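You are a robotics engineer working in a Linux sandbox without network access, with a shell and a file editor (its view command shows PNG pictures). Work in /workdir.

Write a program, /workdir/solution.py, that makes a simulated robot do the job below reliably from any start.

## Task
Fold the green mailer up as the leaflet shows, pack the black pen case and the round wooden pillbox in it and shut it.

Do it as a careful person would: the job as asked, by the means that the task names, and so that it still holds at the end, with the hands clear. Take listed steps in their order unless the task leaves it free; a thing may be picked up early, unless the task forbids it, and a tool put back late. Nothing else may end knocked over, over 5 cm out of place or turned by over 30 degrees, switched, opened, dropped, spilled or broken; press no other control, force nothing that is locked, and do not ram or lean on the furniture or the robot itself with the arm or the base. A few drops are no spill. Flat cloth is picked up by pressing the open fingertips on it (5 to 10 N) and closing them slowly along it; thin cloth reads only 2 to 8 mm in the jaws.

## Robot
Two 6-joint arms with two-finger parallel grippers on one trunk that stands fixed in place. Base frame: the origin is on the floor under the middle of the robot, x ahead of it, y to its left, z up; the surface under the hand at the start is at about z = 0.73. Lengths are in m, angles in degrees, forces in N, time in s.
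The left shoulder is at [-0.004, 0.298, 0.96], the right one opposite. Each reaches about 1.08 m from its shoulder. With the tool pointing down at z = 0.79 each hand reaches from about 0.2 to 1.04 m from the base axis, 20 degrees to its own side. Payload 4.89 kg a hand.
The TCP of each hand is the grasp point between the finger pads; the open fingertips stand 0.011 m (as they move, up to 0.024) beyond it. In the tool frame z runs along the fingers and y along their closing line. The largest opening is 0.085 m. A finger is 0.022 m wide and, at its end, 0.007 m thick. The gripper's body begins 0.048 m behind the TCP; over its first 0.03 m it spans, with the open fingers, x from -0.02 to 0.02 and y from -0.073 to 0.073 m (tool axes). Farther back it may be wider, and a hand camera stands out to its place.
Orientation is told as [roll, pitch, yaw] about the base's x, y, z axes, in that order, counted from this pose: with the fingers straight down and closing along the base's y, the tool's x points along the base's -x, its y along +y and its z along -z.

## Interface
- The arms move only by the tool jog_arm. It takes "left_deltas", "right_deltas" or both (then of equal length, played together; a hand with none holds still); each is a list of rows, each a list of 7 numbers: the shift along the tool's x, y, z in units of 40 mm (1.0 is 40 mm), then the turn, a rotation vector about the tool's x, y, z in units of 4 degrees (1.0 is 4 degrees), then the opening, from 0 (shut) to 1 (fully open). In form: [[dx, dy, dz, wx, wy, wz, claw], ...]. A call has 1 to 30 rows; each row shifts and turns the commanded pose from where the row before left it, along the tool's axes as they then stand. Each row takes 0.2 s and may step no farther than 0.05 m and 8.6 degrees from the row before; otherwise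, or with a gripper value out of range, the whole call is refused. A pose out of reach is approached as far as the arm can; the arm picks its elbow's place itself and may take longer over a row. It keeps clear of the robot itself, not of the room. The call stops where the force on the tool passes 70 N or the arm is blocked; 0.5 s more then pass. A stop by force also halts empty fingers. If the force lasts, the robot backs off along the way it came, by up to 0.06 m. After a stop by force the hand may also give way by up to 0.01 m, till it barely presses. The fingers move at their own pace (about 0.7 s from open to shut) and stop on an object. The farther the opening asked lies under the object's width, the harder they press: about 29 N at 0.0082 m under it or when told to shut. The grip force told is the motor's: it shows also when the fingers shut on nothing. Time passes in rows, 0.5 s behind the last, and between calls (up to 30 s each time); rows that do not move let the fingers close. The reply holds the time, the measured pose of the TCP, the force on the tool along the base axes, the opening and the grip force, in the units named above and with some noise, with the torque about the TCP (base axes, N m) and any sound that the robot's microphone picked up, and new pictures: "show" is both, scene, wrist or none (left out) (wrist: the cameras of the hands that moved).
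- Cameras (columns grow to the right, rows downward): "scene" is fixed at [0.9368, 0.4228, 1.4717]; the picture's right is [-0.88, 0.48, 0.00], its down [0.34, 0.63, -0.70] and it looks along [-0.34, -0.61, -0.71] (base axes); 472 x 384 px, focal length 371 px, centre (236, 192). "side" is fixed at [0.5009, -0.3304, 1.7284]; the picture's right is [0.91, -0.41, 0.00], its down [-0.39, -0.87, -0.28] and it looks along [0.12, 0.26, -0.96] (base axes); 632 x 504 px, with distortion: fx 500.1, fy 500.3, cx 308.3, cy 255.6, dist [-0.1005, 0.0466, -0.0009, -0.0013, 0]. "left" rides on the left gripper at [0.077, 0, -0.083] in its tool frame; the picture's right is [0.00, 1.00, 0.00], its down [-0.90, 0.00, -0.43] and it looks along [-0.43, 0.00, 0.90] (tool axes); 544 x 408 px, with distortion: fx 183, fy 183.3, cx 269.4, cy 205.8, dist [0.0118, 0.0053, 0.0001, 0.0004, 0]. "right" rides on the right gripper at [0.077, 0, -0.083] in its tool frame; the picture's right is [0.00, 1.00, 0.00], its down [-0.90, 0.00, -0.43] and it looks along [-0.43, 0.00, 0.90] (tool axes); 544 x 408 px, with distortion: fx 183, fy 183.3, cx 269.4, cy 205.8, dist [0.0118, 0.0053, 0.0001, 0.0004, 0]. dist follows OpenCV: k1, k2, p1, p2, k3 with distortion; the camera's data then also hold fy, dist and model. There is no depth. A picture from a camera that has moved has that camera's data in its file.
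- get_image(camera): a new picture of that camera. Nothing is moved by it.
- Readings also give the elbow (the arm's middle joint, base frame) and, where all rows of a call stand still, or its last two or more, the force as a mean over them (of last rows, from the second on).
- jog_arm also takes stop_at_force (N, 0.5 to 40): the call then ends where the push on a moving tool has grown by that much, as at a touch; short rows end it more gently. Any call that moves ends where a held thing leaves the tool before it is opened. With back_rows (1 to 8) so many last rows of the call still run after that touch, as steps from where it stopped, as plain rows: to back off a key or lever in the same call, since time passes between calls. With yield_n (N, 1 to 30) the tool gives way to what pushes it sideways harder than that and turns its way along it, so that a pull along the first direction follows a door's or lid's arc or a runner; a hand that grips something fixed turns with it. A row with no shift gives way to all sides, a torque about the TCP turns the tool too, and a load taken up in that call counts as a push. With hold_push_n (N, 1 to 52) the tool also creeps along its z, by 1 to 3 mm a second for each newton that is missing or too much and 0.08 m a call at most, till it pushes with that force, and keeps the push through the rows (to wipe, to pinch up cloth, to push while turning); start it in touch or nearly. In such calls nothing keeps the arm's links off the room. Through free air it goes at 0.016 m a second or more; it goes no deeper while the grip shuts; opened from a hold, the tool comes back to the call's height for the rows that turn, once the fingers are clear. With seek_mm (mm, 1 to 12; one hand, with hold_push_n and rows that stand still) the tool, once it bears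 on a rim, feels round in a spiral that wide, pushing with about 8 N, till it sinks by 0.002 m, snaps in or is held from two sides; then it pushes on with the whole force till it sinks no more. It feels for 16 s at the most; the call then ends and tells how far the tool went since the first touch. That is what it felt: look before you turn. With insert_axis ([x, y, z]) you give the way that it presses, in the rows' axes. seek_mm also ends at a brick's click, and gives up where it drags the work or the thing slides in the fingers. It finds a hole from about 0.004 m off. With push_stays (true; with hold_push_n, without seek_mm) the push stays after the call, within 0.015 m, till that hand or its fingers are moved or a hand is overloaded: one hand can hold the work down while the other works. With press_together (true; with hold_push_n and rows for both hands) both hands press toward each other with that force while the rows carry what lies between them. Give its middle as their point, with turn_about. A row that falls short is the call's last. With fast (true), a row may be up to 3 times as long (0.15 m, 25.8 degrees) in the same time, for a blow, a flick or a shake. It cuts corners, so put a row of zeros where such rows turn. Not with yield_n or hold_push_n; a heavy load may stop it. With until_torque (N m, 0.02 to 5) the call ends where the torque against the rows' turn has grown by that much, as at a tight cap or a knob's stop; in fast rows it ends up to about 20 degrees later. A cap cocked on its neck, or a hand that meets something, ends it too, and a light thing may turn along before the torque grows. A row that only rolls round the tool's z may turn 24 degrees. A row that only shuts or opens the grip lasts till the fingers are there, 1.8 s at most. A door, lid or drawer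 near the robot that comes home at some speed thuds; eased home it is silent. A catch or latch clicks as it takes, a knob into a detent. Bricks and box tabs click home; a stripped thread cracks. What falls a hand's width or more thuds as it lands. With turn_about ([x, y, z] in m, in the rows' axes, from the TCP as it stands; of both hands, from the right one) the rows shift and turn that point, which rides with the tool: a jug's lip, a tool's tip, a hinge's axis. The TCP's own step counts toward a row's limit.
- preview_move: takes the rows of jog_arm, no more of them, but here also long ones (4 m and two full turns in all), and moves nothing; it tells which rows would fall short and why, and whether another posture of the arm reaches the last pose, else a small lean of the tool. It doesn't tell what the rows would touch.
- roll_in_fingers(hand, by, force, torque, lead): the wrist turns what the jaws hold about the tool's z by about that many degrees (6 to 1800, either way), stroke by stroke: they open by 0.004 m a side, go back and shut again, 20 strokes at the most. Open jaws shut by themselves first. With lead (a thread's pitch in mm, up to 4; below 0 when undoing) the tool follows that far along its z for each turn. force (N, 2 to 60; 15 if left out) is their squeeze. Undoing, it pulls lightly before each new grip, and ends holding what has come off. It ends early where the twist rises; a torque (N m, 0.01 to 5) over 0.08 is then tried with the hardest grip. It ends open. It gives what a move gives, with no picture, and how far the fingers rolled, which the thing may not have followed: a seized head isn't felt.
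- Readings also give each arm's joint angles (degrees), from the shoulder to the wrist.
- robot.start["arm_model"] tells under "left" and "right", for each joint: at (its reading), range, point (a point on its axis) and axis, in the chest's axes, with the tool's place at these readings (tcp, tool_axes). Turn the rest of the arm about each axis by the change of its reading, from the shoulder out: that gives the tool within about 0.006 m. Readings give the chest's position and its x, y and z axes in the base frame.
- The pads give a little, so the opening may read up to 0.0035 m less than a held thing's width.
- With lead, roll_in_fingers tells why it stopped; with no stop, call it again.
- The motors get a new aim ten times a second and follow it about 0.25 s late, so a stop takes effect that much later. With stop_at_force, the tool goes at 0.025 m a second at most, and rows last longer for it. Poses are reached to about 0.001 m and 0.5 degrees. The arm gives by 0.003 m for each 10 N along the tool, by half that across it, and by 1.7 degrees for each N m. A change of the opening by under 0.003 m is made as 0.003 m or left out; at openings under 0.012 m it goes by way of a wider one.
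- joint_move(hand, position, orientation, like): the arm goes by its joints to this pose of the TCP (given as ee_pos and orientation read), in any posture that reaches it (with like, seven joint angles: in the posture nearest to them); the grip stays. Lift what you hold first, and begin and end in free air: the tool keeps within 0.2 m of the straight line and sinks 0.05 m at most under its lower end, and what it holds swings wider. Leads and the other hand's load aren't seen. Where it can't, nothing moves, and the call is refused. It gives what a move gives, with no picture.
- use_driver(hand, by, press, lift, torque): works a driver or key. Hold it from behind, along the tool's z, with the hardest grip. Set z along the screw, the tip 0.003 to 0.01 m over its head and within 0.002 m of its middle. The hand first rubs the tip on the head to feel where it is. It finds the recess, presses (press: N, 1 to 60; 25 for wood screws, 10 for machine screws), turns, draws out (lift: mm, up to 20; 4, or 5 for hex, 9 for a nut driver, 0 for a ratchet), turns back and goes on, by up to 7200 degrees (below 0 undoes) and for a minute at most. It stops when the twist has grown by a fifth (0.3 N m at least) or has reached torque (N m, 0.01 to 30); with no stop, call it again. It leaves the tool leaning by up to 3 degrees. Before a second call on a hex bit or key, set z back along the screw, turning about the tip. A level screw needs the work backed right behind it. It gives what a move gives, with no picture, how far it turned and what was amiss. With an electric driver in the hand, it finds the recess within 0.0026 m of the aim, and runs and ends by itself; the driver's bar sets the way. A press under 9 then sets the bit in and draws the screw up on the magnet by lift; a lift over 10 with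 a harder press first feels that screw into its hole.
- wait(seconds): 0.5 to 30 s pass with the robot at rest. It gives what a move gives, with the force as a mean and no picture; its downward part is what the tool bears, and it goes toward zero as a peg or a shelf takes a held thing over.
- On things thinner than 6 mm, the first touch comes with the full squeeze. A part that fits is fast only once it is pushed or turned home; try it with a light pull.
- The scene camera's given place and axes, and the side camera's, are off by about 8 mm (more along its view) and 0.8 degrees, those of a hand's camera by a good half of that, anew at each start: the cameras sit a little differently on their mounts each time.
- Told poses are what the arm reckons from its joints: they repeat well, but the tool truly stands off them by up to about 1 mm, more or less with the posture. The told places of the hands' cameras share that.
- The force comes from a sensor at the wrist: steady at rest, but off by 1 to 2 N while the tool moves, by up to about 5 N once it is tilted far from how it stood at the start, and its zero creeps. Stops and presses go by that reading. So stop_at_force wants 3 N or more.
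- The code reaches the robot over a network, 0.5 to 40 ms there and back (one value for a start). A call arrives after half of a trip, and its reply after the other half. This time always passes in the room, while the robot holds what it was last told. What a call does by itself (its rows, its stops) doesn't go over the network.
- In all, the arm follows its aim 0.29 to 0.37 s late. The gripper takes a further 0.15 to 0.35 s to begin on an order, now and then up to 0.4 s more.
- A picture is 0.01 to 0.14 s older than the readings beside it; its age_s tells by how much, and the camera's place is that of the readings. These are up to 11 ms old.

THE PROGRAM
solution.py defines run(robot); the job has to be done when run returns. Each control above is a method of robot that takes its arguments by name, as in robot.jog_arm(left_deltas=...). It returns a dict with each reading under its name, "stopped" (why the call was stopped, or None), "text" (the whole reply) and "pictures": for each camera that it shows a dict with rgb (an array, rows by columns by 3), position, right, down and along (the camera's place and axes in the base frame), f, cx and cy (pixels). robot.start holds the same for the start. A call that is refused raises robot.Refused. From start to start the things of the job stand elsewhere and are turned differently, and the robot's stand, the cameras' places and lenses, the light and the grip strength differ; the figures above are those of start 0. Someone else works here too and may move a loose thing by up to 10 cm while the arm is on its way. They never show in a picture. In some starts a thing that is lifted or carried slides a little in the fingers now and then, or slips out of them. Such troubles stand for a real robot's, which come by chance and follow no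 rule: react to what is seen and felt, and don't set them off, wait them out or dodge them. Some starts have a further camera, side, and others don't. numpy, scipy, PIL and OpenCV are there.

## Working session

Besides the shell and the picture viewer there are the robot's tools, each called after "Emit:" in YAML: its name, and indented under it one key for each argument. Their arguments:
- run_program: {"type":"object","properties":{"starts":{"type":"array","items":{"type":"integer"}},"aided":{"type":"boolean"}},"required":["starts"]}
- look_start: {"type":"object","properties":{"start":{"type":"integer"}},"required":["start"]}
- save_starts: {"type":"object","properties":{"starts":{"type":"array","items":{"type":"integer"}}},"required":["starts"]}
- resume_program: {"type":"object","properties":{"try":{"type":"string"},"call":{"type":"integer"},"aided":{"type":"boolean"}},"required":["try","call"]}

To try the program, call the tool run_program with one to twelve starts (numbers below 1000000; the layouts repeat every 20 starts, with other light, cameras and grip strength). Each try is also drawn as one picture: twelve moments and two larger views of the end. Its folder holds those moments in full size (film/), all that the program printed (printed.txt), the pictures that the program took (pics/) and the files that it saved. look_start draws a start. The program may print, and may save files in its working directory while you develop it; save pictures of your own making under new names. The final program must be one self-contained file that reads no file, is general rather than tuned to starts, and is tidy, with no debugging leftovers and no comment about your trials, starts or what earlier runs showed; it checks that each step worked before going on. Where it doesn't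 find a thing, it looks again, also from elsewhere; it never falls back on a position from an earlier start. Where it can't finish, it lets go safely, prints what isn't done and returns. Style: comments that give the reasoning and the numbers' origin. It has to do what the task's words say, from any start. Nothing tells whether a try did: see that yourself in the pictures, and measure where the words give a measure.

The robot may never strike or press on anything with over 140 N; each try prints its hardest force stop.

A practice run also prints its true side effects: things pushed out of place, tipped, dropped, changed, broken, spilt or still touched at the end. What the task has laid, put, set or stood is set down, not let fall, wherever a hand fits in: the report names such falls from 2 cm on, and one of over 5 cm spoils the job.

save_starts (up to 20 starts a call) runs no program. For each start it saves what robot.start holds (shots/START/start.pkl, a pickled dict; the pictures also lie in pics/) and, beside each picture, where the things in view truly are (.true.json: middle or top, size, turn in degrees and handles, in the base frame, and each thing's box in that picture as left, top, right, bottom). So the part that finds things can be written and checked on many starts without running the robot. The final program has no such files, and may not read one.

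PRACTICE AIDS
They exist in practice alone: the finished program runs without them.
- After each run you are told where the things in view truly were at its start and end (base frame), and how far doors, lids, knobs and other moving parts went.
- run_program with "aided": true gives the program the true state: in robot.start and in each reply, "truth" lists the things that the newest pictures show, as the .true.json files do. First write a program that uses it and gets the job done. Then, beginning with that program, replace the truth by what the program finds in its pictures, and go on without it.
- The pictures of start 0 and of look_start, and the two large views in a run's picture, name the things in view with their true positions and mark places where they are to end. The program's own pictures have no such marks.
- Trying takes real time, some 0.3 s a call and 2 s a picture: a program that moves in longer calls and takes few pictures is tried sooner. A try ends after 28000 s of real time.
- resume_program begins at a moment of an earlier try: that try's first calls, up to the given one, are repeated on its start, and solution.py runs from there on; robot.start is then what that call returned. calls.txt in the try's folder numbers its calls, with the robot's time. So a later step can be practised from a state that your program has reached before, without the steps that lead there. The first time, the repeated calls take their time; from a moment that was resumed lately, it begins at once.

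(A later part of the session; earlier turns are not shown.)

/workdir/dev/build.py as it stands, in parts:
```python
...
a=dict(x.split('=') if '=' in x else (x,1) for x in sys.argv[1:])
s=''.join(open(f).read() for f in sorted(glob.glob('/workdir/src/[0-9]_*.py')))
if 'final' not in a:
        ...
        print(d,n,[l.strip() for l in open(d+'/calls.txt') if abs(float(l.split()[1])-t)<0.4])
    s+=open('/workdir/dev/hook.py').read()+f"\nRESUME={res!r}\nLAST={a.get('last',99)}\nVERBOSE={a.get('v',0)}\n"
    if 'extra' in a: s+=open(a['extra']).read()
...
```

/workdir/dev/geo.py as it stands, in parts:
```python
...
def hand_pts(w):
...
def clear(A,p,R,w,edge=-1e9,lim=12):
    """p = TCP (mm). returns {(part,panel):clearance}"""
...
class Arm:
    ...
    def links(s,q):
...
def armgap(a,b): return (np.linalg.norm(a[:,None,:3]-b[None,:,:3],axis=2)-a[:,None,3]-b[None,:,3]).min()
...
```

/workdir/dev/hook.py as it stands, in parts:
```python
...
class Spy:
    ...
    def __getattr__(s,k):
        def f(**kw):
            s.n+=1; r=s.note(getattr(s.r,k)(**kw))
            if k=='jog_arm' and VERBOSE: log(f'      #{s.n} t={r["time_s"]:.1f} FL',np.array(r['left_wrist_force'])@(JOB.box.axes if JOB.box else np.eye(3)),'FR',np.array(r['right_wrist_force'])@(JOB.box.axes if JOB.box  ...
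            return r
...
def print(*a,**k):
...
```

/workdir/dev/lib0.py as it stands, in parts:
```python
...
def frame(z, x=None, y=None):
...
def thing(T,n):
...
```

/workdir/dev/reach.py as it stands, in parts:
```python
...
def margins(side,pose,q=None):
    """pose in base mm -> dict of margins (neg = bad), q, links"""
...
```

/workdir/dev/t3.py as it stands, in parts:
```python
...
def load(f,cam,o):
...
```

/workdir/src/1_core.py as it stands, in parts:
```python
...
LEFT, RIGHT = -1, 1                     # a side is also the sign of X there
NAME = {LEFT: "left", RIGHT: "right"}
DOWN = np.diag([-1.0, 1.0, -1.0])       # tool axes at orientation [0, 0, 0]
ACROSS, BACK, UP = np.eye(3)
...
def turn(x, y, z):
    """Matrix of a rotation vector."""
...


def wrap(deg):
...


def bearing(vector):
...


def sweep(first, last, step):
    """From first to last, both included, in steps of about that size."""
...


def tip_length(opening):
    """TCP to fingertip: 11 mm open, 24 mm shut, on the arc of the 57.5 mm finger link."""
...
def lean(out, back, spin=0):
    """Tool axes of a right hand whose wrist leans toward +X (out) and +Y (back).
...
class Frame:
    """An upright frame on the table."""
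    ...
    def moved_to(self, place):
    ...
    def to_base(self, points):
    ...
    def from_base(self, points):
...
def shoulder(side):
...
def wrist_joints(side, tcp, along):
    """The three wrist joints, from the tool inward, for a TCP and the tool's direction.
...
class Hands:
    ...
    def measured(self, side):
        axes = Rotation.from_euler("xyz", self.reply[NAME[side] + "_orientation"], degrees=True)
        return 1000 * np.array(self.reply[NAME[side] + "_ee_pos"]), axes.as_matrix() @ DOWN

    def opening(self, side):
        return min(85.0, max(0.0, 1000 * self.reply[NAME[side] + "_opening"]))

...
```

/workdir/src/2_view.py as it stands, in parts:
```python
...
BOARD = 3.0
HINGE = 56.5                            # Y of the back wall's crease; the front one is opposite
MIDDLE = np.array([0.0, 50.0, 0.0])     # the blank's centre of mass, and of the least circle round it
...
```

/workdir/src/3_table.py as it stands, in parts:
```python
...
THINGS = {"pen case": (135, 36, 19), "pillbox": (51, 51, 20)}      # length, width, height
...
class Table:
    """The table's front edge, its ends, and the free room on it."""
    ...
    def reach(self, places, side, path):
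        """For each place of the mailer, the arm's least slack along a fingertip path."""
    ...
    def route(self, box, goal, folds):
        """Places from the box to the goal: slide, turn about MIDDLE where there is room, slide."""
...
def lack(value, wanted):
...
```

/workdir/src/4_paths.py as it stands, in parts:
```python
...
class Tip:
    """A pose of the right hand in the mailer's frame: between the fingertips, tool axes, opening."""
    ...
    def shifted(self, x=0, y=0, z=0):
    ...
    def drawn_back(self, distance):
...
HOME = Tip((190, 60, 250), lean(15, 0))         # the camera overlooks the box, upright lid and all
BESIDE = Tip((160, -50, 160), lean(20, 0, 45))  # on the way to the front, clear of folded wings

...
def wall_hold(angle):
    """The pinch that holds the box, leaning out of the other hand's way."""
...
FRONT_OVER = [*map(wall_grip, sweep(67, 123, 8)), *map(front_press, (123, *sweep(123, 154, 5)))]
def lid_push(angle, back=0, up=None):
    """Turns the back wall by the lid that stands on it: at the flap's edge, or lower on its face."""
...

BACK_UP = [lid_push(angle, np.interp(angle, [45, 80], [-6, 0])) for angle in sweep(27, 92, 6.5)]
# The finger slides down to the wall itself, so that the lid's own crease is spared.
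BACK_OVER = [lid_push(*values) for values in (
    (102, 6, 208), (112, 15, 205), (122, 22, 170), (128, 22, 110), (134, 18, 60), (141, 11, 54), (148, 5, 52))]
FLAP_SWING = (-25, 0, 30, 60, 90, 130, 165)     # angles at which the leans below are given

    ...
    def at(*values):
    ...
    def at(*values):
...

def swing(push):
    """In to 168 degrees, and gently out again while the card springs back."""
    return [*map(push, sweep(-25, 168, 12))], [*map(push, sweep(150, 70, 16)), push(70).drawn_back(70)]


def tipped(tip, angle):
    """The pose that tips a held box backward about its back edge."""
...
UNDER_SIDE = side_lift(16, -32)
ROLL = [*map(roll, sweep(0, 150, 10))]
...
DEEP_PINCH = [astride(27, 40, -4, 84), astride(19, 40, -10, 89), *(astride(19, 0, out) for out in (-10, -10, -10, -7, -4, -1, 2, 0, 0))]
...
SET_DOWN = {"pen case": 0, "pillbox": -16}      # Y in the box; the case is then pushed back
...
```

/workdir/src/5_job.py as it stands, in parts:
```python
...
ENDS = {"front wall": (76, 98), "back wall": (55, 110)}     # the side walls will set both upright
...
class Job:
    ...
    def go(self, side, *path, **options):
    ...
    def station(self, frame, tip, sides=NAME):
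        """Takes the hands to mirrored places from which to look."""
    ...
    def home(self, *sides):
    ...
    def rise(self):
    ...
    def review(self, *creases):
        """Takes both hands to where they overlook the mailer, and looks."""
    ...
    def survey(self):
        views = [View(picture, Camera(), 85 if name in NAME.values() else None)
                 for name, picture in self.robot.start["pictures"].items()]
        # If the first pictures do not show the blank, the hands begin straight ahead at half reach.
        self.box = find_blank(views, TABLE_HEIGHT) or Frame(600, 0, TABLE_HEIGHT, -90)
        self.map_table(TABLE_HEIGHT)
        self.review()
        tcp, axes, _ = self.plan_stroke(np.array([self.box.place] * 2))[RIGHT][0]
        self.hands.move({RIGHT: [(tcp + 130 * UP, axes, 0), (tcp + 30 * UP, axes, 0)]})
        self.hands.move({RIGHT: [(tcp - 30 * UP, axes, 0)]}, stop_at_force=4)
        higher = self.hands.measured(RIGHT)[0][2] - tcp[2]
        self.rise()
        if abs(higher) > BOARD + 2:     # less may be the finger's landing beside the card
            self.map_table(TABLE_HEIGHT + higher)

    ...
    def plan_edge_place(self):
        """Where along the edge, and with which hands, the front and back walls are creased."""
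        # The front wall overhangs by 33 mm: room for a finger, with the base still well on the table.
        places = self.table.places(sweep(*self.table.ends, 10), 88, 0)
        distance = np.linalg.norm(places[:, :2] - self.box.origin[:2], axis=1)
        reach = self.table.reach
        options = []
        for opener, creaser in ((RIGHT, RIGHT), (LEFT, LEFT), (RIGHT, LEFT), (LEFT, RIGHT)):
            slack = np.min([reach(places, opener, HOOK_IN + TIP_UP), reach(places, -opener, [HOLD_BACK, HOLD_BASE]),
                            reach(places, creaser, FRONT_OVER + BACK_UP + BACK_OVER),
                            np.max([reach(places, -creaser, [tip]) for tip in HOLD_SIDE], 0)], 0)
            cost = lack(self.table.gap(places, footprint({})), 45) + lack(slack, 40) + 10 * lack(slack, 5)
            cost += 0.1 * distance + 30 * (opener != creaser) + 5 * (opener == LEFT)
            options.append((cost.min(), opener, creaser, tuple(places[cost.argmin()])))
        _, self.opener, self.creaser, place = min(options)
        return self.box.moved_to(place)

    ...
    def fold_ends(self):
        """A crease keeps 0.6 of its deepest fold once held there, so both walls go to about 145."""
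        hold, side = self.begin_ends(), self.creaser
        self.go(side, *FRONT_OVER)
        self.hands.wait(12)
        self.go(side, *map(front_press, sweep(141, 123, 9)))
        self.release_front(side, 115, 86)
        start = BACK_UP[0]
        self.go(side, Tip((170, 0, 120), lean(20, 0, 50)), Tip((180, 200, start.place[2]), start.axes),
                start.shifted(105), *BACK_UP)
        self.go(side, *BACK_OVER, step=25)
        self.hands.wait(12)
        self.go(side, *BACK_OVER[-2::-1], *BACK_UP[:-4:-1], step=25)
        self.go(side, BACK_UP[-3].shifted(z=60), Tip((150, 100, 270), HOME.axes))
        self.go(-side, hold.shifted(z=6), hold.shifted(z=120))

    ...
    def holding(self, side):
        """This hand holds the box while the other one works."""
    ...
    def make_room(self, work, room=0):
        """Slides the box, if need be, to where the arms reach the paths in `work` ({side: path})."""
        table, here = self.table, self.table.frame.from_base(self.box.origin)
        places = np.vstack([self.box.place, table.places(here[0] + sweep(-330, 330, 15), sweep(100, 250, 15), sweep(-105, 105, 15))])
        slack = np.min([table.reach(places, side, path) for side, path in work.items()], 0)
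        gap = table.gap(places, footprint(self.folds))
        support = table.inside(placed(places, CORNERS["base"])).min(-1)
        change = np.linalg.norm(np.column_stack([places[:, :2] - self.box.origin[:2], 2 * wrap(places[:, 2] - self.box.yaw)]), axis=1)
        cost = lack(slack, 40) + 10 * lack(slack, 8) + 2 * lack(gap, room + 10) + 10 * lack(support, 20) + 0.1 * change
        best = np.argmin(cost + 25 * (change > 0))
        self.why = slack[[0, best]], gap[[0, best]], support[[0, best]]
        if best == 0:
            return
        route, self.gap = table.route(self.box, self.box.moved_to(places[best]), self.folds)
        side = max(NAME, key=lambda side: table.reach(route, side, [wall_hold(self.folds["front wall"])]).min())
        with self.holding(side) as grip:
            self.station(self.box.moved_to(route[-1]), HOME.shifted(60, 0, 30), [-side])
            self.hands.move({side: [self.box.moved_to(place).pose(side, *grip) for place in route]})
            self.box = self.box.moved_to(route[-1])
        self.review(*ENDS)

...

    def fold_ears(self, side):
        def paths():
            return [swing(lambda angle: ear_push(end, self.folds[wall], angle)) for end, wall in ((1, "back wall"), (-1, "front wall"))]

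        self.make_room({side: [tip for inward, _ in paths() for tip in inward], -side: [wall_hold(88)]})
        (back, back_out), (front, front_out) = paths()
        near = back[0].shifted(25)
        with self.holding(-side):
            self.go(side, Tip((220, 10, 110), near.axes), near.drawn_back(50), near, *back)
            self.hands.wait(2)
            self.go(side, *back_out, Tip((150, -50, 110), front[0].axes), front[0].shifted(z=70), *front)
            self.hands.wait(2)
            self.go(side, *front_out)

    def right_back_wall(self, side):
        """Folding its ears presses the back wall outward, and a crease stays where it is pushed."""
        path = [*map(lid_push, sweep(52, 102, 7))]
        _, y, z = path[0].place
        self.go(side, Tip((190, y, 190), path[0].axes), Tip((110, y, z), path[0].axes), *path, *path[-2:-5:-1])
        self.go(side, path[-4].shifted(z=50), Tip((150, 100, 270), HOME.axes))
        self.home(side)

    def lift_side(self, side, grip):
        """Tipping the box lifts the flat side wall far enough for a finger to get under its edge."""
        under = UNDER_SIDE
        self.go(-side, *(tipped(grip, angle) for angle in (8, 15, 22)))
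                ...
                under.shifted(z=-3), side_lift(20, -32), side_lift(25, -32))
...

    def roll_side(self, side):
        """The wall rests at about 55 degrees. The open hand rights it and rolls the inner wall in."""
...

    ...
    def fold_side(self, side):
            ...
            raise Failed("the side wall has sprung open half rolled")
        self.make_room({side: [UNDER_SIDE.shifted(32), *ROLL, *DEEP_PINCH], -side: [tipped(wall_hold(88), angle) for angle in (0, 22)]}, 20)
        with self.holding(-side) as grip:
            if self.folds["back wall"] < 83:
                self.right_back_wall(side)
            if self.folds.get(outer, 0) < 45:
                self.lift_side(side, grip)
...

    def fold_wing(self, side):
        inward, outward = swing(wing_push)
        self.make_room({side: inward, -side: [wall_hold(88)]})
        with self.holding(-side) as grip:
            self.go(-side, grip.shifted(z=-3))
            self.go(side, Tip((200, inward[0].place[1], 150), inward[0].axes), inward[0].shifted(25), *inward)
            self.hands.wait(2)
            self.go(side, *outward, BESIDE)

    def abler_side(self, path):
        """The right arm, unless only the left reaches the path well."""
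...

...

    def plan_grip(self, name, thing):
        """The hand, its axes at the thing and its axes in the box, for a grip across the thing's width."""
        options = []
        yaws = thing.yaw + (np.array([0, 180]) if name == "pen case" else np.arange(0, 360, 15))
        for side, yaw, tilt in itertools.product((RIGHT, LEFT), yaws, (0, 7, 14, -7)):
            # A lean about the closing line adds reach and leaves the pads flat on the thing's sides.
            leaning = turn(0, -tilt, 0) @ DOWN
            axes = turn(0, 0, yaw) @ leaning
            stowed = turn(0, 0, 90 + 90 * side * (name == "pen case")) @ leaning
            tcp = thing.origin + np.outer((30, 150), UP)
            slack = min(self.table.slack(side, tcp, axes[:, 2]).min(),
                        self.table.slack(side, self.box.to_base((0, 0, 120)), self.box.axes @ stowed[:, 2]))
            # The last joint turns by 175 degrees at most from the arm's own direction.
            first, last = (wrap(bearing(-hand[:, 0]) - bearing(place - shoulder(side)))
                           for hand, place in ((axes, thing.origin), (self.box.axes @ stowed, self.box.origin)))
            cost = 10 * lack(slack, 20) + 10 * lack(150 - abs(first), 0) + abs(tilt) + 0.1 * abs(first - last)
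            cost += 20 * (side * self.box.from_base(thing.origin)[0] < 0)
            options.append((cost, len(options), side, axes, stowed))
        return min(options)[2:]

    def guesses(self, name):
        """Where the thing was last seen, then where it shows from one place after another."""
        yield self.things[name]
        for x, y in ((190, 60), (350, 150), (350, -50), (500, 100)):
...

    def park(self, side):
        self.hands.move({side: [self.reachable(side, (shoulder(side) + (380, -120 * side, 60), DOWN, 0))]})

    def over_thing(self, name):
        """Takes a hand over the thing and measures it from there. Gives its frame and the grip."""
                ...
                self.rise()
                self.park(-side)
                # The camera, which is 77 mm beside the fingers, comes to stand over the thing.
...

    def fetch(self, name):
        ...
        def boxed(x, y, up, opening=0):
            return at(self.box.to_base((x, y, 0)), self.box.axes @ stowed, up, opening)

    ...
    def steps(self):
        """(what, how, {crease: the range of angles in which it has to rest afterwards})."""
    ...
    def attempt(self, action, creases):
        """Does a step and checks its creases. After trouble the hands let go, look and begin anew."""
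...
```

```bash
cd /workdir; for i in 0 1 2 3 4 5 6 7 8 9; do echo "== $i: $(grep -E 'find (pen|pill)' runs/045_start10$i/log.txt | sed -E 's/array|\(|\)| +/ /g' | tr -s ' ' | tr '\n' ' ') $(grep -E '^  table' runs/045_start10$i/log.txt | cut -d'm' -f1) $(grep -o 'q=.*tilt' runs/045_start10$i/log.txt)"; done; cat dev/reach.py
```

```text
== 0:  find pen case 0.62 [232.4, 173.4] , -13 true [231.2, 177.2, 9. ] , -14, 0   find pillbox 0.69 [298.3, 68.1] , -73 true [302.5, 71.5, 10. ] , 58, 0     table [447.2  -3.  -90.4] [-823.4  580.4] 461  q=0.98 err=[ 0.6 -0.6] 0.1 tilt
== 1:  find pen case 0.68 [165. , 418.1] , 88 true [164.1, 417. , 9. ] , 88, 0   find pillbox 0.79 [ 2.2, 394.8] , 4 true [ 2.9, 398.9, 10. ] , -70, 0     table [447.6  -0.8 -90.1] [-492.8  687. ] 476  q=0.97 err=[ 0.6 -0.7] -0.0 tilt
== 2:  find pen case 0.77 [ 150.6, -260.8] , -65 true [ 150.8, -263. , 9. ] , -66, 0   find pillbox 0.68 [ 9.6, -218.7] , 31 true [ 9.4, -222.3, 10. ] , 80, 0     table [495.7  -0.3 -90. ] [-828.4  587.6] 460  q=0.97 err=[-0.1 -0.1] -0.3 tilt
== 3:  find pen case 0.67 [400.6, 128.5] , 12 true [402.4, 132.3, 9. ] , 13, 0   find pillbox 0.75 [ 347.4, -130. ] , 78 true [ 349. , -127.3, 10. ] , 7, 0     table [544.9  -2.8 -90.3] [-778.9  632.5] 475  q=0.98 err=[-0.5  0.7] 0.4 tilt
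== 4:  find pen case 0.60 [263.1, 136.6] , 87 true [270.7, 138.4, 9. ] , 86, 0   find pillbox 0.71 [ 240.1, -133.5] , 63 true [ 243.2, -136.2, 10. ] , 44, 0     table [447.6   0.6 -89.9] [-775.   636.7] 656  q=0.97 err=[ 1.5 -0. ] 0.5 tilt
== 5:  find pen case 0.81 [398.9, 113.4] , 47 true [401.5, 116. , 9. ] , 47, 0   find pillbox 0.66 [238.3, 143.3] , -79 true [237.9, 145.3, 10. ] , -7, 0     table [496.7   1.5 -89.8] [-774.4  638.2] 447  q=0.97 err=[-0.9 -0.7] 0.0 tilt
== 6:  find pen case 0.70 [316.8, 79.1] , 43 true [322.1, 82.7, 9. ] , 46, 0   find pillbox 0.77 [271.4, -70.1] , 73 true [274.2, -71. , 10. ] , 74, 0     table [396.4  -2.7 -90.4] [-711.1  580.7] 455  q=0.98 err=[-0.3  0.3] 0.1 tilt
== 7:  find pen case 0.62 [360.4, -66.6] , 89 true [363. , -63.4, 9. ] , -88, 0   find pillbox 0.84 [ 234.4, -206.8] , 65 true [ 236.6, -206.8, 10. ] , -88, 0     table [496.6  -2.  -90.2] [-698.9  585.4] 455  q=0.98 err=[-0.7  0.2] 0.4 tilt
== 8:  find pen case 0.56 [437.2, -71.8] , 72 true [440.2, -76.8, 9. ] , 72, 0   find pillbox 0.71 [325.3, -43.4] , 90 true [330.3, -44.4, 10. ] , 1, 0     table [445.7   1.9 -89.8] [-813.6  586.9] 475  q=0.98 err=[-0.5  1. ] -0.2 tilt
== 9:  find pen case 0.64 [336.7, 137.5] , -18 true [341.7, 139.5, 9. ] , -18, 0   find pillbox 0.68 [288.5, 37.6] , 90 true [291.5, 34.6, 10. ] , -15, 0     table [549.4   3.5 -89.6] [-699.8  588.8] 462  q=0.96 err=[ 0.2 -1.7] -0.2 tilt
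import geo,pickle,numpy as np
_st=pickle.load(open('/workdir/shots/3/start.pkl','rb'))
ARM={-1:geo.Arm(_st,'left'),1:geo.Arm(_st,'right')}
def seg(P,a,b):
    e=b-a; u=np.clip((P-a)@e/(e@e),0,1); return np.linalg.norm(P-a-u[...,None]*e,axis=-1)
def beam(P): return np.hypot(np.maximum(P[...,0]-150,0),np.maximum(P[...,2]-800,0))
def margins(side,pose,q=None):
    """pose in base mm -> dict of margins (neg = bad), q, links"""
    arm=ARM[side]; q,e=arm.ik(pose[0]/1000,pose[1],arm.at if q is None else q); _,R,P,Ax=arm.fk(q); P=P*1000
    w3=pose[0]-pose[1][:,2]*242; pts=pose[0]+geo.hand_pts(pose[2])[0]@pose[1].T
    elb=P[2]+(P[1]-P[2])@Ax[1]*Ax[1]
    m={'ik':-e*1000+2 if e>1e-3 else 99,'elbow':157-q[2],'straight':q[2]-15,'w2':beam(P[4])-64,'w1':beam(P[3])-64,'w3':beam(w3)-60,'hand':beam(pts).min()-20,
       'upper':min(seg(w3,P[1],elb),seg(P[4],P[1],elb))-125,'handup':seg(pts,P[1],elb).min()-80,'q6':175-abs(q[5]),'q4':273-q[3],'q5':abs(q[4])-12}
    return m,q,(P,w3)
if __name__=='__main__':
    exec(open('core.py').read()); F=Frame(0,0,730,-90)
    rows,good=pickle.load(open('lim.pkl','rb'))
    for q,w1,w2,w3,v,why in rows:
        m,q,_=margins(1,F.pose(1,v[:3],lean(*v[3:])),q); k=min(m,key=m.get)
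        if abs(m[k])>4: print(np.round(v),k,round(m[k]),'hand',round(m['hand']),'up',round(m['upper']),round(m['handup']))
    print(len(rows))
```

```bash
cd /workdir; cat > dev/dry.py <<'E'
# kinematic dry run from survey checkpoints, no vision; reports reach margins, wall, hand/arm gaps and hand-thing gaps per step
import pickle,sys,glob,time,traceback
sys.path.insert(0,'/workdir/dev'); import geo,reach
for f in sorted(glob.glob('/workdir/src/[0-9]_*.py')): exec(compile(open(f).read(),f,'exec'))
np.set_printoptions(precision=0,suppress=True,linewidth=200)
def restore(job,d):
    F=lambda p:p and Frame(*p[1:])
    job.box=F(d['box']); job.folds=d['folds']; job.things={k:F(v) for k,v in d['things'].items()}; job.opener,job.creaser=d['roles']
    job.table=Table.__new__(Table); job.table.frame=F(d['table'][0]); job.table.ends,job.table.depth=d['table'][1:3]; job.table.gaps=np.float32(d['table'][3]); job.table.top=d['table'][4]
def tgap(P,name,F):
    l,w,h=THINGS[name]; Q=F.from_base(P); dz=np.maximum(Q[:,2]-h,0)
    d=np.maximum(np.hypot(Q[:,0],Q[:,1])-w/2,0) if name=='pillbox' else np.hypot(np.maximum(abs(Q[:,0])-l/2,0),np.maximum(abs(Q[:,1])-w/2,0))
    return np.hypot(d,dz).min()
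class Fake:
    class Refused(Exception): pass
    def __init__(s,start):
        s.start=start; s.t=0; s.P={}; s.bad={}; s.q={}; s.held={LEFT:3,RIGHT:3}; s.skip=None
        for side,n in NAME.items(): s.P[side]=[1000*np.array(start[n+'_ee_pos']),Rotation.from_euler('xyz',start[n+'_orientation'],degrees=True).as_matrix()@DOWN,85]
    def reply(s,stopped=None):
        r={'stopped':stopped,'text':'click, click','time_s':s.t}
        for side,n in NAME.items():
            p,R,w=s.P[side]; r[n+'_ee_pos']=p/1000; r[n+'_orientation']=Rotation.from_matrix(R@DOWN).as_euler('xyz',degrees=True); r[n+'_opening']=max(w,s.held[side])/1000; r[n+'_wrist_force']=[0,0,0]
        return r
    def wait(s,seconds): s.t+=seconds; return s.reply()
    def note(s,k,v):
        if v<s.bad.get(k,(1e9,))[0]: s.bad[k]=(v,[f.lineno for f in traceback.extract_stack() if 'job' in f.filename and f.name not in('go','attempt','move','station','home')][-2:])
    def jog_arm(s,left_deltas=None,right_deltas=None,**k):
        n=len(left_deltas or right_deltas); s.t+=0.2*n+0.5; names=[f.name for f in traceback.extract_stack()]
        for side in NAME: s.held[side]=9 if 'roll_side' in names and (right_deltas if side>0 else left_deltas) else THINGS[s.skip][1] if 'carry' in names else 3
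        for i in range(n):
            for side,d in ((LEFT,left_deltas),(RIGHT,right_deltas)):
                if d:
                    p,R,w=s.P[side]; r=np.array(d[i]); assert np.linalg.norm(r[:3])*40<50 and np.linalg.norm(r[3:6])*4<8.6 and 0<=r[6]<=1
                    s.P[side]=[p+R@r[:3]*40,R@turn(*r[3:6]*4),r[6]*85]
                    if 'carry' in names and 'stop_at_force' in k and s.P[side][0][2]<730+8+21: return s.reply(f'row {i+1} as was asked')
            if i%2==0 or i==n-1:
                for side,d in ((LEFT,left_deltas),(RIGHT,right_deltas)):
                    if not d and side in s.q: continue
                    m,s.q[side],_=reach.margins(side,s.P[side],s.q.get(side)); j=min(m,key=m.get)
                    if m[j]<5: s.note(NAME[side][0]+j,m[j])
                    J=job.table.frame.from_base(wrist_joints(side,s.P[side][0],s.P[side][1][:,2])); v=job.table.ends[1]-64-J[:,0].max()
                    pts=s.P[side][0]+geo.hand_pts(s.P[side][2])[0]@s.P[side][1].T
                    v=min(v,job.table.ends[1]-job.table.frame.from_base(pts)[:,0].max())
                    if v<10: s.note('wall',v)
                    for name,F in THERE.items():
                        if name!=s.skip:
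                            g=tgap(pts,name,F)
                            if g<12: s.note(name[:3],g)
                if np.linalg.norm(s.P[1][0]-s.P[-1][0])<260:
                    g=geo.hh(s.P[1],s.P[-1])
                    if g<15: s.note('hh',g)
                g=1000*geo.armgap(reach.ARM[1].links(s.q[1]),reach.ARM[-1].links(s.q[-1]))
                if g<20: s.note('arms',g)
        return s.reply()
def dry(path,first=1):
    global job,THERE,find_thing
    r=Fake(pickle.load(open('/workdir/shots/3/start.pkl','rb'))); job=Job(r); restore(job,pickle.load(open(path+'/ck.pkl','rb'))[first][2])
    job.look=lambda *a,**k:[]; job.views=lambda *a:[]; THERE=dict(job.things); find_thing=lambda v,n,*a:THERE[n]
    seq=iter([(0,0,0),(0,34,0),(0,-16,0)]); job.in_box=lambda n:(job.review(),next(seq))[1]
    job.rise(); job.review(); out=[]; last=None
    for i,(what,action,creases) in list(enumerate(job.steps()))[first:]:
        job.why=job.gap=None; r.bad={}; r.skip=what[9:] if 'pack' in what else None
        try: job.attempt(action,creases)
        except Failed as e: out.append(f'FAIL {e}'); break
        if i==3: job.folds['back wall']=70
        THERE.pop(r.skip,None)
        where=(*np.round(job.table.frame.from_base(job.box.origin)[:2]).astype(int).tolist(),round(wrap(job.box.yaw-job.table.frame.yaw)))
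        s=(f'{where} ' if where!=last else '')+(f'roles {job.opener},{job.creaser} ' if i==1 else '')+(f'gap {job.gap:.0f} ' if job.gap is not None else '')+' '.join(f'{k}:{v[0]:.0f}@{v[1]}' for k,v in r.bad.items()); last=where
        if s: out.append(f'  {i}: '+s)
    return f'{path[-12:]} edge {job.table.frame.place[0]:.0f} wall {job.table.ends[1]:.0f} t={r.t:.0f}\n'+'\n'.join(out)
if __name__=='__main__':
    import multiprocessing
    P=sorted(p for a in sys.argv[1:] for p in glob.glob(f'/workdir/runs/{a}*'))
    for o in multiprocessing.Pool(2).imap(dry,P): print(o,flush=True)
E
time OMP_NUM_THREADS=1 python dev/dry.py 045_start100 045_start102 045_start104 045_start109
```

```text
045_start100 edge 447 wall 580 t=435
  1: (69, 88, 0) roles 1,1 gap 34 
  2: (39, 100, 15) gap 36 wall:-30@[326]
  5: (-6, 130, 30) gap 43 
045_start102 edge 496 wall 588 t=412
  1: (-41, 88, 0) roles 1,1 gap 39 
045_start104 edge 448 wall 637 t=442
  1: (176, 88, 0) roles 1,1 gap 26 wall:-0@[274]
  2: (116, 100, 15) gap 28 wall:-40@[326]
  5: (101, 100, -15) gap 92 
045_start109 edge 549 wall 589 t=426
  1: (49, 88, 0) roles 1,1 gap 32 
  2: wall:-49@[326]
  5: (19, 100, -15) gap 56 
real	0m17.517s
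user	0m26.598s
sys	0m5.646s
```

```bash
cd /workdir; python - <<'E'
p='src/4_paths.py'; s=open(p).read()
s=s.replace("""BACK_UP = [lid_push(angle, np.interp(angle, [45, 80], [-6, 0])) for angle in sweep(27, 92, 6.5)]
""","""BACK_UP = [lid_push(angle, np.interp(angle, [45, 80], [-6, 0])) for angle in sweep(27, 92, 6.5)]
ROUND_LID = [Tip((170, 0, 120), lean(20, 0, 50)), Tip((180, 200, BACK_UP[0].place[2]), lean(20, -6)), BACK_UP[0].shifted(105)]
""")
s=s.replace('''def swing(push):
    """In to 168 degrees, and gently out again while the card springs back."""
    return [*map(push, sweep(-25, 168, 12))], [*map(push, sweep(150, 70, 16)), push(70).drawn_back(70)]
''','''def swing(push, *approach):
    """In to 168 degrees, and gently out again while the card springs back."""
    return ([*(push(-25).shifted(*shift) for shift in approach), *map(push, sweep(-25, 168, 12))],
            [*map(push, sweep(150, 70, 16)), push(70).drawn_back(70)])


def ear_legs(front_wall, back_wall):
    back, back_out = swing(functools.partial(ear_push, 1, back_wall), (40, 0, 45), (25, 0, 0))
    front, front_out = swing(functools.partial(ear_push, -1, front_wall), (0, 0, 70))
    return back, [*back_out, Tip((150, -50, 110), front[0].axes), *front], front_out


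WING_LEGS = swing(wing_push, (45, 0, 45), (25, 0, 0))
''')
open(p,'w').write(s)
p='src/5_job.py'; s=open(p).read()
s=s.replace("reach(places, creaser, FRONT_OVER + BACK_UP + BACK_OVER)","reach(places, creaser, FRONT_OVER + ROUND_LID + BACK_UP + BACK_OVER)")
s=s.replace("""        start = BACK_UP[0]
        self.go(side, Tip((170, 0, 120), lean(20, 0, 50)), Tip((180, 200, start.place[2]), start.axes),
                start.shifted(105), *BACK_UP)
""","""        self.go(side, *ROUND_LID, *BACK_UP)
""")
a=s.index("    def fold_ears(self, side):"); b=s.index("    def right_back_wall")
s=s[:a]+'''    def swing_in(self, side, legs):
        """The finger dwells between the legs, with the card folded right back, so that the crease sets."""
        self.go(side, *legs[0])
        for leg in legs[1:]:
            self.hands.wait(2)
            self.go(side, *leg)

    def fold_ears(self, side):
        self.make_room({side: sum(ear_legs(*map(self.folds.get, ENDS)), []), -side: [wall_hold(88)]})
        with self.holding(-side):
            self.swing_in(side, ear_legs(*map(self.folds.get, ENDS)))

'''+s[b:]
a=s.index("    def fold_wing(self, side):"); b=s.index("    def abler_side")
s=s[:a]+'''    def fold_wing(self, side):
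        self.make_room({side: sum(WING_LEGS, []), -side: [wall_hold(88)]})
        with self.holding(-side) as grip:
            self.go(-side, grip.shifted(z=-3))
            self.swing_in(side, WING_LEGS)
            self.go(side, BESIDE)

'''+s[b:]
open(p,'w').write(s)
E
time OMP_NUM_THREADS=1 python dev/dry.py 045_start
```

```text
045_start100 edge 447 wall 580 t=434
  1: (69, 88, 0) roles 1,1 gap 34 
  2: (39, 100, 15) gap 36 
  5: (-6, 130, 30) gap 43 
045_start101 edge 448 wall 687 t=419
  1: (117, 88, 0) roles 1,1 gap 16 
  9: lhandup:-11@[516, 441]
  10: lhandup:-11@[450, 441]
045_start102 edge 496 wall 588 t=412
  1: (-41, 88, 0) roles 1,1 gap 39 
045_start103 edge 545 wall 633 t=411
  1: (-8, 88, 0) roles 1,1 gap 48 
045_start104 edge 448 wall 637 t=439
  1: (156, 88, 0) roles 1,1 gap 46 
  2: (96, 100, 15) gap 48 
  5: (66, 130, 30) gap 100 
045_start105 edge 497 wall 638 t=412
  1: (77, 88, 0) roles 1,1 gap 23 
  2: pil:6@[326, 318]
045_start106 edge 396 wall 581 t=409
  1: (10, 88, 0) roles 1,1 gap 24 
045_start107 edge 497 wall 585 t=439
  1: (54, 88, 0) roles 1,1 gap 16 
  2: (39, 100, 15) gap 40 
  5: (-21, 100, 15) gap 71 
  9: rq6:2@[500, 480] rik:-913@[533, 511]
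045_start108 edge 446 wall 587 t=408
  1: (-43, 88, 0) roles 1,1 gap 16 
045_start109 edge 549 wall 589 t=449
  1: (49, 88, 0) roles 1,1 gap 32 
  2: (34, 100, 15) gap 56 
  5: (4, 130, 30) gap 49 rstraight:-1@[377, 332] rik:-961@[377, 334]
  6: (4, 130, 15) gap 100 rik:-956@[386, 309]
  7: rik:-919@[77]
  8: rik:-933@[402]
  9: rik:-939@[466, 453]
  10: rik:-925@[535, 77]
  11: rik:-923@[77]
real	0m43.068s
user	1m1.925s
sys	0m11.901s
```

```bash
cd /workdir; ls runs/044_start0/pics | tail -50 | tr '\n' ' '; python - <<'E'
import json,glob
exec(''.join(open(f).read() for f in ['src/1_core.py']))
np.set_printoptions(precision=0,suppress=True)
for f in sorted(glob.glob('runs/044_start0/pics/1[0-9][0-9]_right.json')):
    j=json.load(open(f)); p=1000*np.array(j['position']); r,d,a=(np.array(j[k]) for k in('right','down','along'))
    z=-0.43*d+0.9*a; z/=np.linalg.norm(z); x=np.cross(r,z); tcp=p-77*x+83*z
    print(f[-15:],tcp,wrist_joints(1,tcp,z)[2])
E
cat runs/044_start0/pics/145_right.json | head -c 600
```

```text
071_right.json 071_right.png 097_left.json 097_left.png 098_right.json 098_right.png 105_right.json 105_right.png 114_left.json 114_left.png 115_right.json 115_right.png 121_right.json 121_right.png 124_side.json 124_side.png 125_scene.json 125_scene.png 126_left.json 126_left.png 127_right.json 127_right.png 132_left.json 132_left.png 133_right.json 133_right.png 140_right.json 140_right.png 142_side.json 142_side.png 143_scene.json 143_scene.png 144_left.json 144_left.png 145_right.json 145_right.png 150_left.json 150_left.png 151_right.json 151_right.png 158_right.json 158_right.png 160_side.json 160_side.png 161_scene.json 161_scene.png 162_left.json 162_left.png 163_right.json 163_right.png /105_right.json [ 601. -268. 1003.] [ 491. -448. 1239.]
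/115_right.json [ 658. -231. 1003.] [ 573. -417. 1244.]
/121_right.json [ 658. -231. 1003.] [ 573. -417. 1244.]
/127_right.json [ 627. -261.  876.] [ 587. -529. 1094.]
/133_right.json [ 659. -231. 1001.] [ 575. -419. 1242.]
/140_right.json [ 659. -231. 1002.] [ 574. -419. 1242.]
/145_right.json [ 628. -273.  874.] [ 589. -540. 1093.]
/151_right.json [ 659. -231. 1002.] [ 576. -418. 1244.]
/158_right.json [ 659. -231. 1002.] [ 576. -418. 1244.]
/163_right.json [ 628. -259.  872.] [ 591. -530. 1089.]
{"position": [0.5799, -0.3523, 0.9385], "right": [-0.1337, 0.6735, 0.727], "down": [0.981, -0.0142, 0.1935], "along": [0.1407, 0.7391, -0.6588], "f": 183.0, "cx": 269.4, "cy": 205.8, "fy": 183.3, "dist": [0.0118, 0.0053, 0.0001, 0.0004, 0], "model": "radial", "age_s": 0.051}
```

```bash
cd /workdir; cat > /tmp/d1.py <<'E'
import sys; sys.argv=['x']; __name__='m'
exec(open('/workdir/dev/dry.py').read())
_pg=Job.plan_grip
def pg(self,name,thing):
    r=_pg(self,name,thing); print(name,thing.place,r[0],'cam',bearing(r[1][:,0]),bearing((self.box.axes@r[2])[:,0]),'z',r[1][:,2]*100,self.box.place); return r
Job.plan_grip=pg
print(dry('/workdir/runs/045_start107'))
print(geo.lean(0,0,0), lean(0,0,0), lean(0,0,90), turn(0,0,180)@DOWN)
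E
python /tmp/d1.py; sed -n 478,502p src/5_job.py
```

```text
pen case [ 764. -420.   24.] 1 cam 23.999999999999996 -75.23161536447044 z [-22. -10. -97.] [597.  19. -75.]
pen case [ 764. -420.   24.] 1 cam 23.999999999999996 -75.23161536447044 z [-22. -10. -97.] [597.  19. -75.]
pillbox [ 584. -364.    0.] 1 cam 165.00000000000003 -165.23161536447046 z [   0.    0. -100.] [597.  19. -75.]
pillbox [ 584. -364.    0.] 1 cam 165.00000000000003 -165.23161536447046 z [   0.    0. -100.] [597.  19. -75.]
045_start107 edge 497 wall 585 t=439
  1: (54, 88, 0) roles 1,1 gap 16 
  2: (39, 100, 15) gap 40 
  5: (-21, 100, 15) gap 71 
  9: rq6:2@[500, 480] rik:-913@[533, 511]
[[ 0. -1.  0.]
 [-1.  0.  0.]
 [ 0.  0. -1.]] [[-0. -1.  0.]
 [-1.  0.  0.]
 [ 0.  0. -1.]] [[ 1. -0.  0.]
 [-0. -1.  0.]
 [ 0.  0. -1.]] [[ 1. -0.  0.]
 [-0. -1.  0.]
 [ 0.  0. -1.]]

        def carry(*poses, **options):
            free = move(*poses, carrying=True, **options)
            if abs(self.hands.opening(side) - width) > 4:
                raise Failed(f"the {name} is not between the fingers")
            return free

        def release():
            tcp, axes, _ = self.hands.aim[side]
            move(*[(tcp, axes, width + 8)] * 3, (tcp + 30 * UP, axes, width + 8))

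        move(at(thing.origin, axes, 25, width + 30))
        if not move(at(thing.origin, axes, 0, width + 30), stop_at_force=6):
            raise Failed(f"the fingers have missed the {name}")
        carry(*[at(thing.origin, axes, 0)] * 4)
        self.things[name] = None
        # It travels low as far as the box's side, and crosses the wall in front of the wing.
        x, y, _ = self.box.from_base(thing.origin)
        gate = math.copysign(200 if y > -100 else min(abs(x), 200), x)
        clear = self.box.to_base((math.copysign(max(abs(x), abs(gate)), x), y, 0))
        way = [at(thing.origin, axes, 30), at(clear, axes, 30), boxed(gate, min(y, -45), 35),
               boxed(gate, min(y, -45), 88), boxed(0, -45, 88), boxed(0, SET_DOWN[name], 83)]
        carry(*way)
        touched = not carry(boxed(0, SET_DOWN[name], 20), step=25, stop_at_force=4)
        if touched or carry(boxed(0, SET_DOWN[name], -8), step=4, stop_at_force=4):
```

```bash
cd /workdir; cat > /tmp/d2.py <<'E'
import sys,glob; sys.path.insert(0,'/workdir/dev'); import geo
for f in sorted(glob.glob('/workdir/src/[0-9]_*.py')): exec(compile(open(f).read(),f,'exec'))
A=dict(front=89,back=89,lid=-19,flap=57,**{k+s:90 for k in('fear','bear','wing','out','top','in') for s in 'LR'})
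B=Frame(0,0,0,0)
for name,spin in (('pen case',180),('pillbox',90)):
  w=THINGS[name][1]
  for tilt in (-14,-7,0,7,14):
    ax=turn(0,0,spin)@turn(0,-tilt,0)@DOWN; o={}
    for y,up,op in [(SET_DOWN[name],u,w+8) for u in (3,20,33,50,70,83)]+[(-45,88,w),(-25,88,w+8)]:
        p=np.array([0,y,up+6.])-tip_length(w)*ax[:,2]
        for k,v in geo.clear(A,p,ax,op).items(): o[k]=min(o.get(k,99),v)
    print(name,tilt,np.round(ax[:,2],2),geo.fmt({k:v for k,v in o.items() if k[1] not in('base','table')}))
E
python /tmp/d2.py
```

```text
pen case -14 [ 0.24 -0.   -0.97] coup/lid:-0 coup/back:0 coup/front:0 box/wingL:1 fol/front:3 fol/back:3 fol/lid:3 coup/flap:4 cam/wingR:5
pen case -7 [ 0.12 -0.   -0.99] coup/lid:0 coup/back:0 cam/wingR:1 coup/front:1 fol/front:3 fol/back:3 fol/lid:3 coup/flap:4 box/wingL:7
pen case 0 [ 0.  0. -1.] cam/wingR:0 coup/lid:1 coup/back:2 coup/front:2 fol/front:3 fol/back:3 fol/lid:3 coup/flap:4
pen case 7 [-0.12  0.   -0.99] cam/wingR:0 coup/lid:0 coup/back:0 coup/front:1 fol/front:3 fol/back:3 fol/lid:3 coup/flap:4
pen case 14 [-0.24  0.   -0.97] coup/lid:-0 coup/back:0 coup/front:0 cam/wingR:2 fol/front:3 fol/back:3 fol/lid:3 coup/flap:4
pillbox -14 [-0.   -0.24 -0.97] box/flap:-1 box/lid:1 body/flap:7 coup/wingR:9 coup/wingL:9
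pillbox -7 [-0.   -0.12 -0.99] box/flap:-0
pillbox 0 [ 0.  0. -1.] 
pillbox 7 [ 0.    0.12 -0.99] 
pillbox 14 [ 0.    0.24 -0.97] link/front:6 coup/front:11 palm/front:11
```

```bash
cd /workdir; python - <<'E'
p='src/4_paths.py'; s=open(p).read()
s=s.replace('''FLAP_SWING = (''','''RIGHTING = [lid_push(52).shifted(170, 0, 0), lid_push(52).shifted(85), *map(lid_push, (*sweep(52, 102, 7), 95, 88, 81)),
            lid_push(81).shifted(z=50), Tip((150, 100, 270), HOME.axes)]
FLAP_SWING = (''')
s=s.replace('''BESIDE = Tip(''','''ASIDE = HOME.shifted(70, 0, 30)                 # out of the other hand's way
BESIDE = Tip(''')
open(p,'w').write(s)
p='src/5_job.py'; s=open(p).read()
a=s.index("    def right_back_wall"); b=s.index("    def lift_side")
s=s[:a]+s[b:]
s=s.replace('''        self.make_room({side: [UNDER_SIDE.shifted(32), *ROLL, *DEEP_PINCH], -side: [tipped(wall_hold(88), angle) for angle in (0, 22)]}, 20)
        with self.holding(-side) as grip:
            if self.folds["back wall"] < 83:
                self.right_back_wall(side)
''','''        # Folding its ears presses the back wall outward, and a crease stays where it is pushed.
        righting = RIGHTING if self.folds["back wall"] < 83 else []
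        self.make_room({side: [*righting, UNDER_SIDE.shifted(32), *ROLL, *DEEP_PINCH],
                        -side: [tipped(wall_hold(88), angle) for angle in (0, 22)]}, 20)
        with self.holding(-side) as grip:
            if righting:
                self.go(side, *righting)
                self.home(side)
''')
s=s.replace("self.station(self.box.moved_to(route[-1]), HOME.shifted(60, 0, 30), [-side])","self.station(self.box.moved_to(route[-1]), ASIDE, [-side])")
a=s.index("    def park"); b=s.index("    def over_thing")
s=s[:a]+s[b:]
s=s.replace("self.park(-side)","self.station(self.box, ASIDE, [-side])")
a=s.index("    def plan_grip"); b=s.index("    def guesses")
s=s[:a]+'''    def plan_grip(self, name, thing):
        """The hand, its axes at the thing and its axes in the box, for a grip across the thing's width."""
        if name == "pen case":
            choices = thing.yaw + np.array([0, 180]), (0, 180), (0, 7, -7, 14, -14), (0, 10, -10)
        else:                           # with the jaws along X, the hand can lean only away from the lid
            choices = range(0, 360, 15), [90], (0, 7, 14), [0]
        options = []
        for side, yaw, spin, tilt, cant in itertools.product((RIGHT, LEFT), *choices):
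            # Leaning keeps the wrist off a wall. A tilt leaves the pads flat on the thing; a cant does not.
            axes = turn(0, 0, yaw) @ turn(cant, -tilt, 0) @ DOWN
            stowed = self.box.axes @ turn(0, 0, spin) @ turn(0, -tilt, 0) @ DOWN
            slack = min(self.table.slack(side, thing.origin + np.outer((30, 150), UP), axes[:, 2]).min(),
                        self.table.slack(side, self.box.to_base((0, 0, 120)), stowed[:, 2]))
            # Within 125 degrees of the arm's direction, no short way round crosses the last joint's stop.
            first, last = (wrap(bearing(-hand[:, 0]) - bearing(place - shoulder(side)))
                           for hand, place in ((axes, thing.origin), (stowed, self.box.origin)))
            cost = 10 * (lack(slack, 15) + lack(125, max(abs(first), abs(last))) + lack(150, abs(first - last)))
            cost += abs(tilt) + 5 * abs(cant) + 0.1 * abs(first - last)
            cost += 20 * (side * self.box.from_base(thing.origin)[0] < 0)
            options.append((cost, len(options), side, axes, stowed))
        return min(options)[2:]

'''+s[b:]
s=s.replace("return at(self.box.to_base((x, y, 0)), self.box.axes @ stowed, up, opening)","return at(self.box.to_base((x, y, 0)), stowed, up, opening)")
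open(p,'w').write(s)
E
time OMP_NUM_THREADS=1 python dev/dry.py 045_start
```

```text
045_start100 edge 447 wall 580 t=427
  1: (69, 88, 0) roles 1,1 gap 34 
  2: (39, 100, 15) gap 36 
  5: (-21, 100, 0) gap 53 
045_start101 edge 448 wall 687 t=408
  1: (117, 88, 0) roles 1,1 gap 16 
045_start102 edge 496 wall 588 t=404
  1: (-41, 88, 0) roles 1,1 gap 39 
045_start103 edge 545 wall 633 t=401
  1: (-8, 88, 0) roles 1,1 gap 48 
045_start104 edge 448 wall 637 t=428
  1: (156, 88, 0) roles 1,1 gap 46 
  2: (96, 100, 15) gap 48 
  5: (51, 100, 0) gap 100 
045_start105 edge 497 wall 638 t=399
  1: (77, 88, 0) roles 1,1 gap 23 
  2: pil:6@[326, 318]
045_start106 edge 396 wall 581 t=401
  1: (10, 88, 0) roles 1,1 gap 24 
045_start107 edge 497 wall 585 t=429
  1: (54, 88, 0) roles 1,1 gap 16 
  2: (39, 100, 15) gap 40 
  5: (-21, 100, 15) gap 71 
045_start108 edge 446 wall 587 t=400
  1: (-43, 88, 0) roles 1,1 gap 16 
045_start109 edge 549 wall 589 t=427
  1: (49, 88, 0) roles 1,1 gap 32 
  2: (34, 100, 15) gap 56 
  5: (-26, 100, 0) gap 65 
real	0m38.454s
user	0m57.986s
sys	0m11.333s
```

```bash
cd /workdir; python dev/build.py v=1
```

```text
built 1574
```

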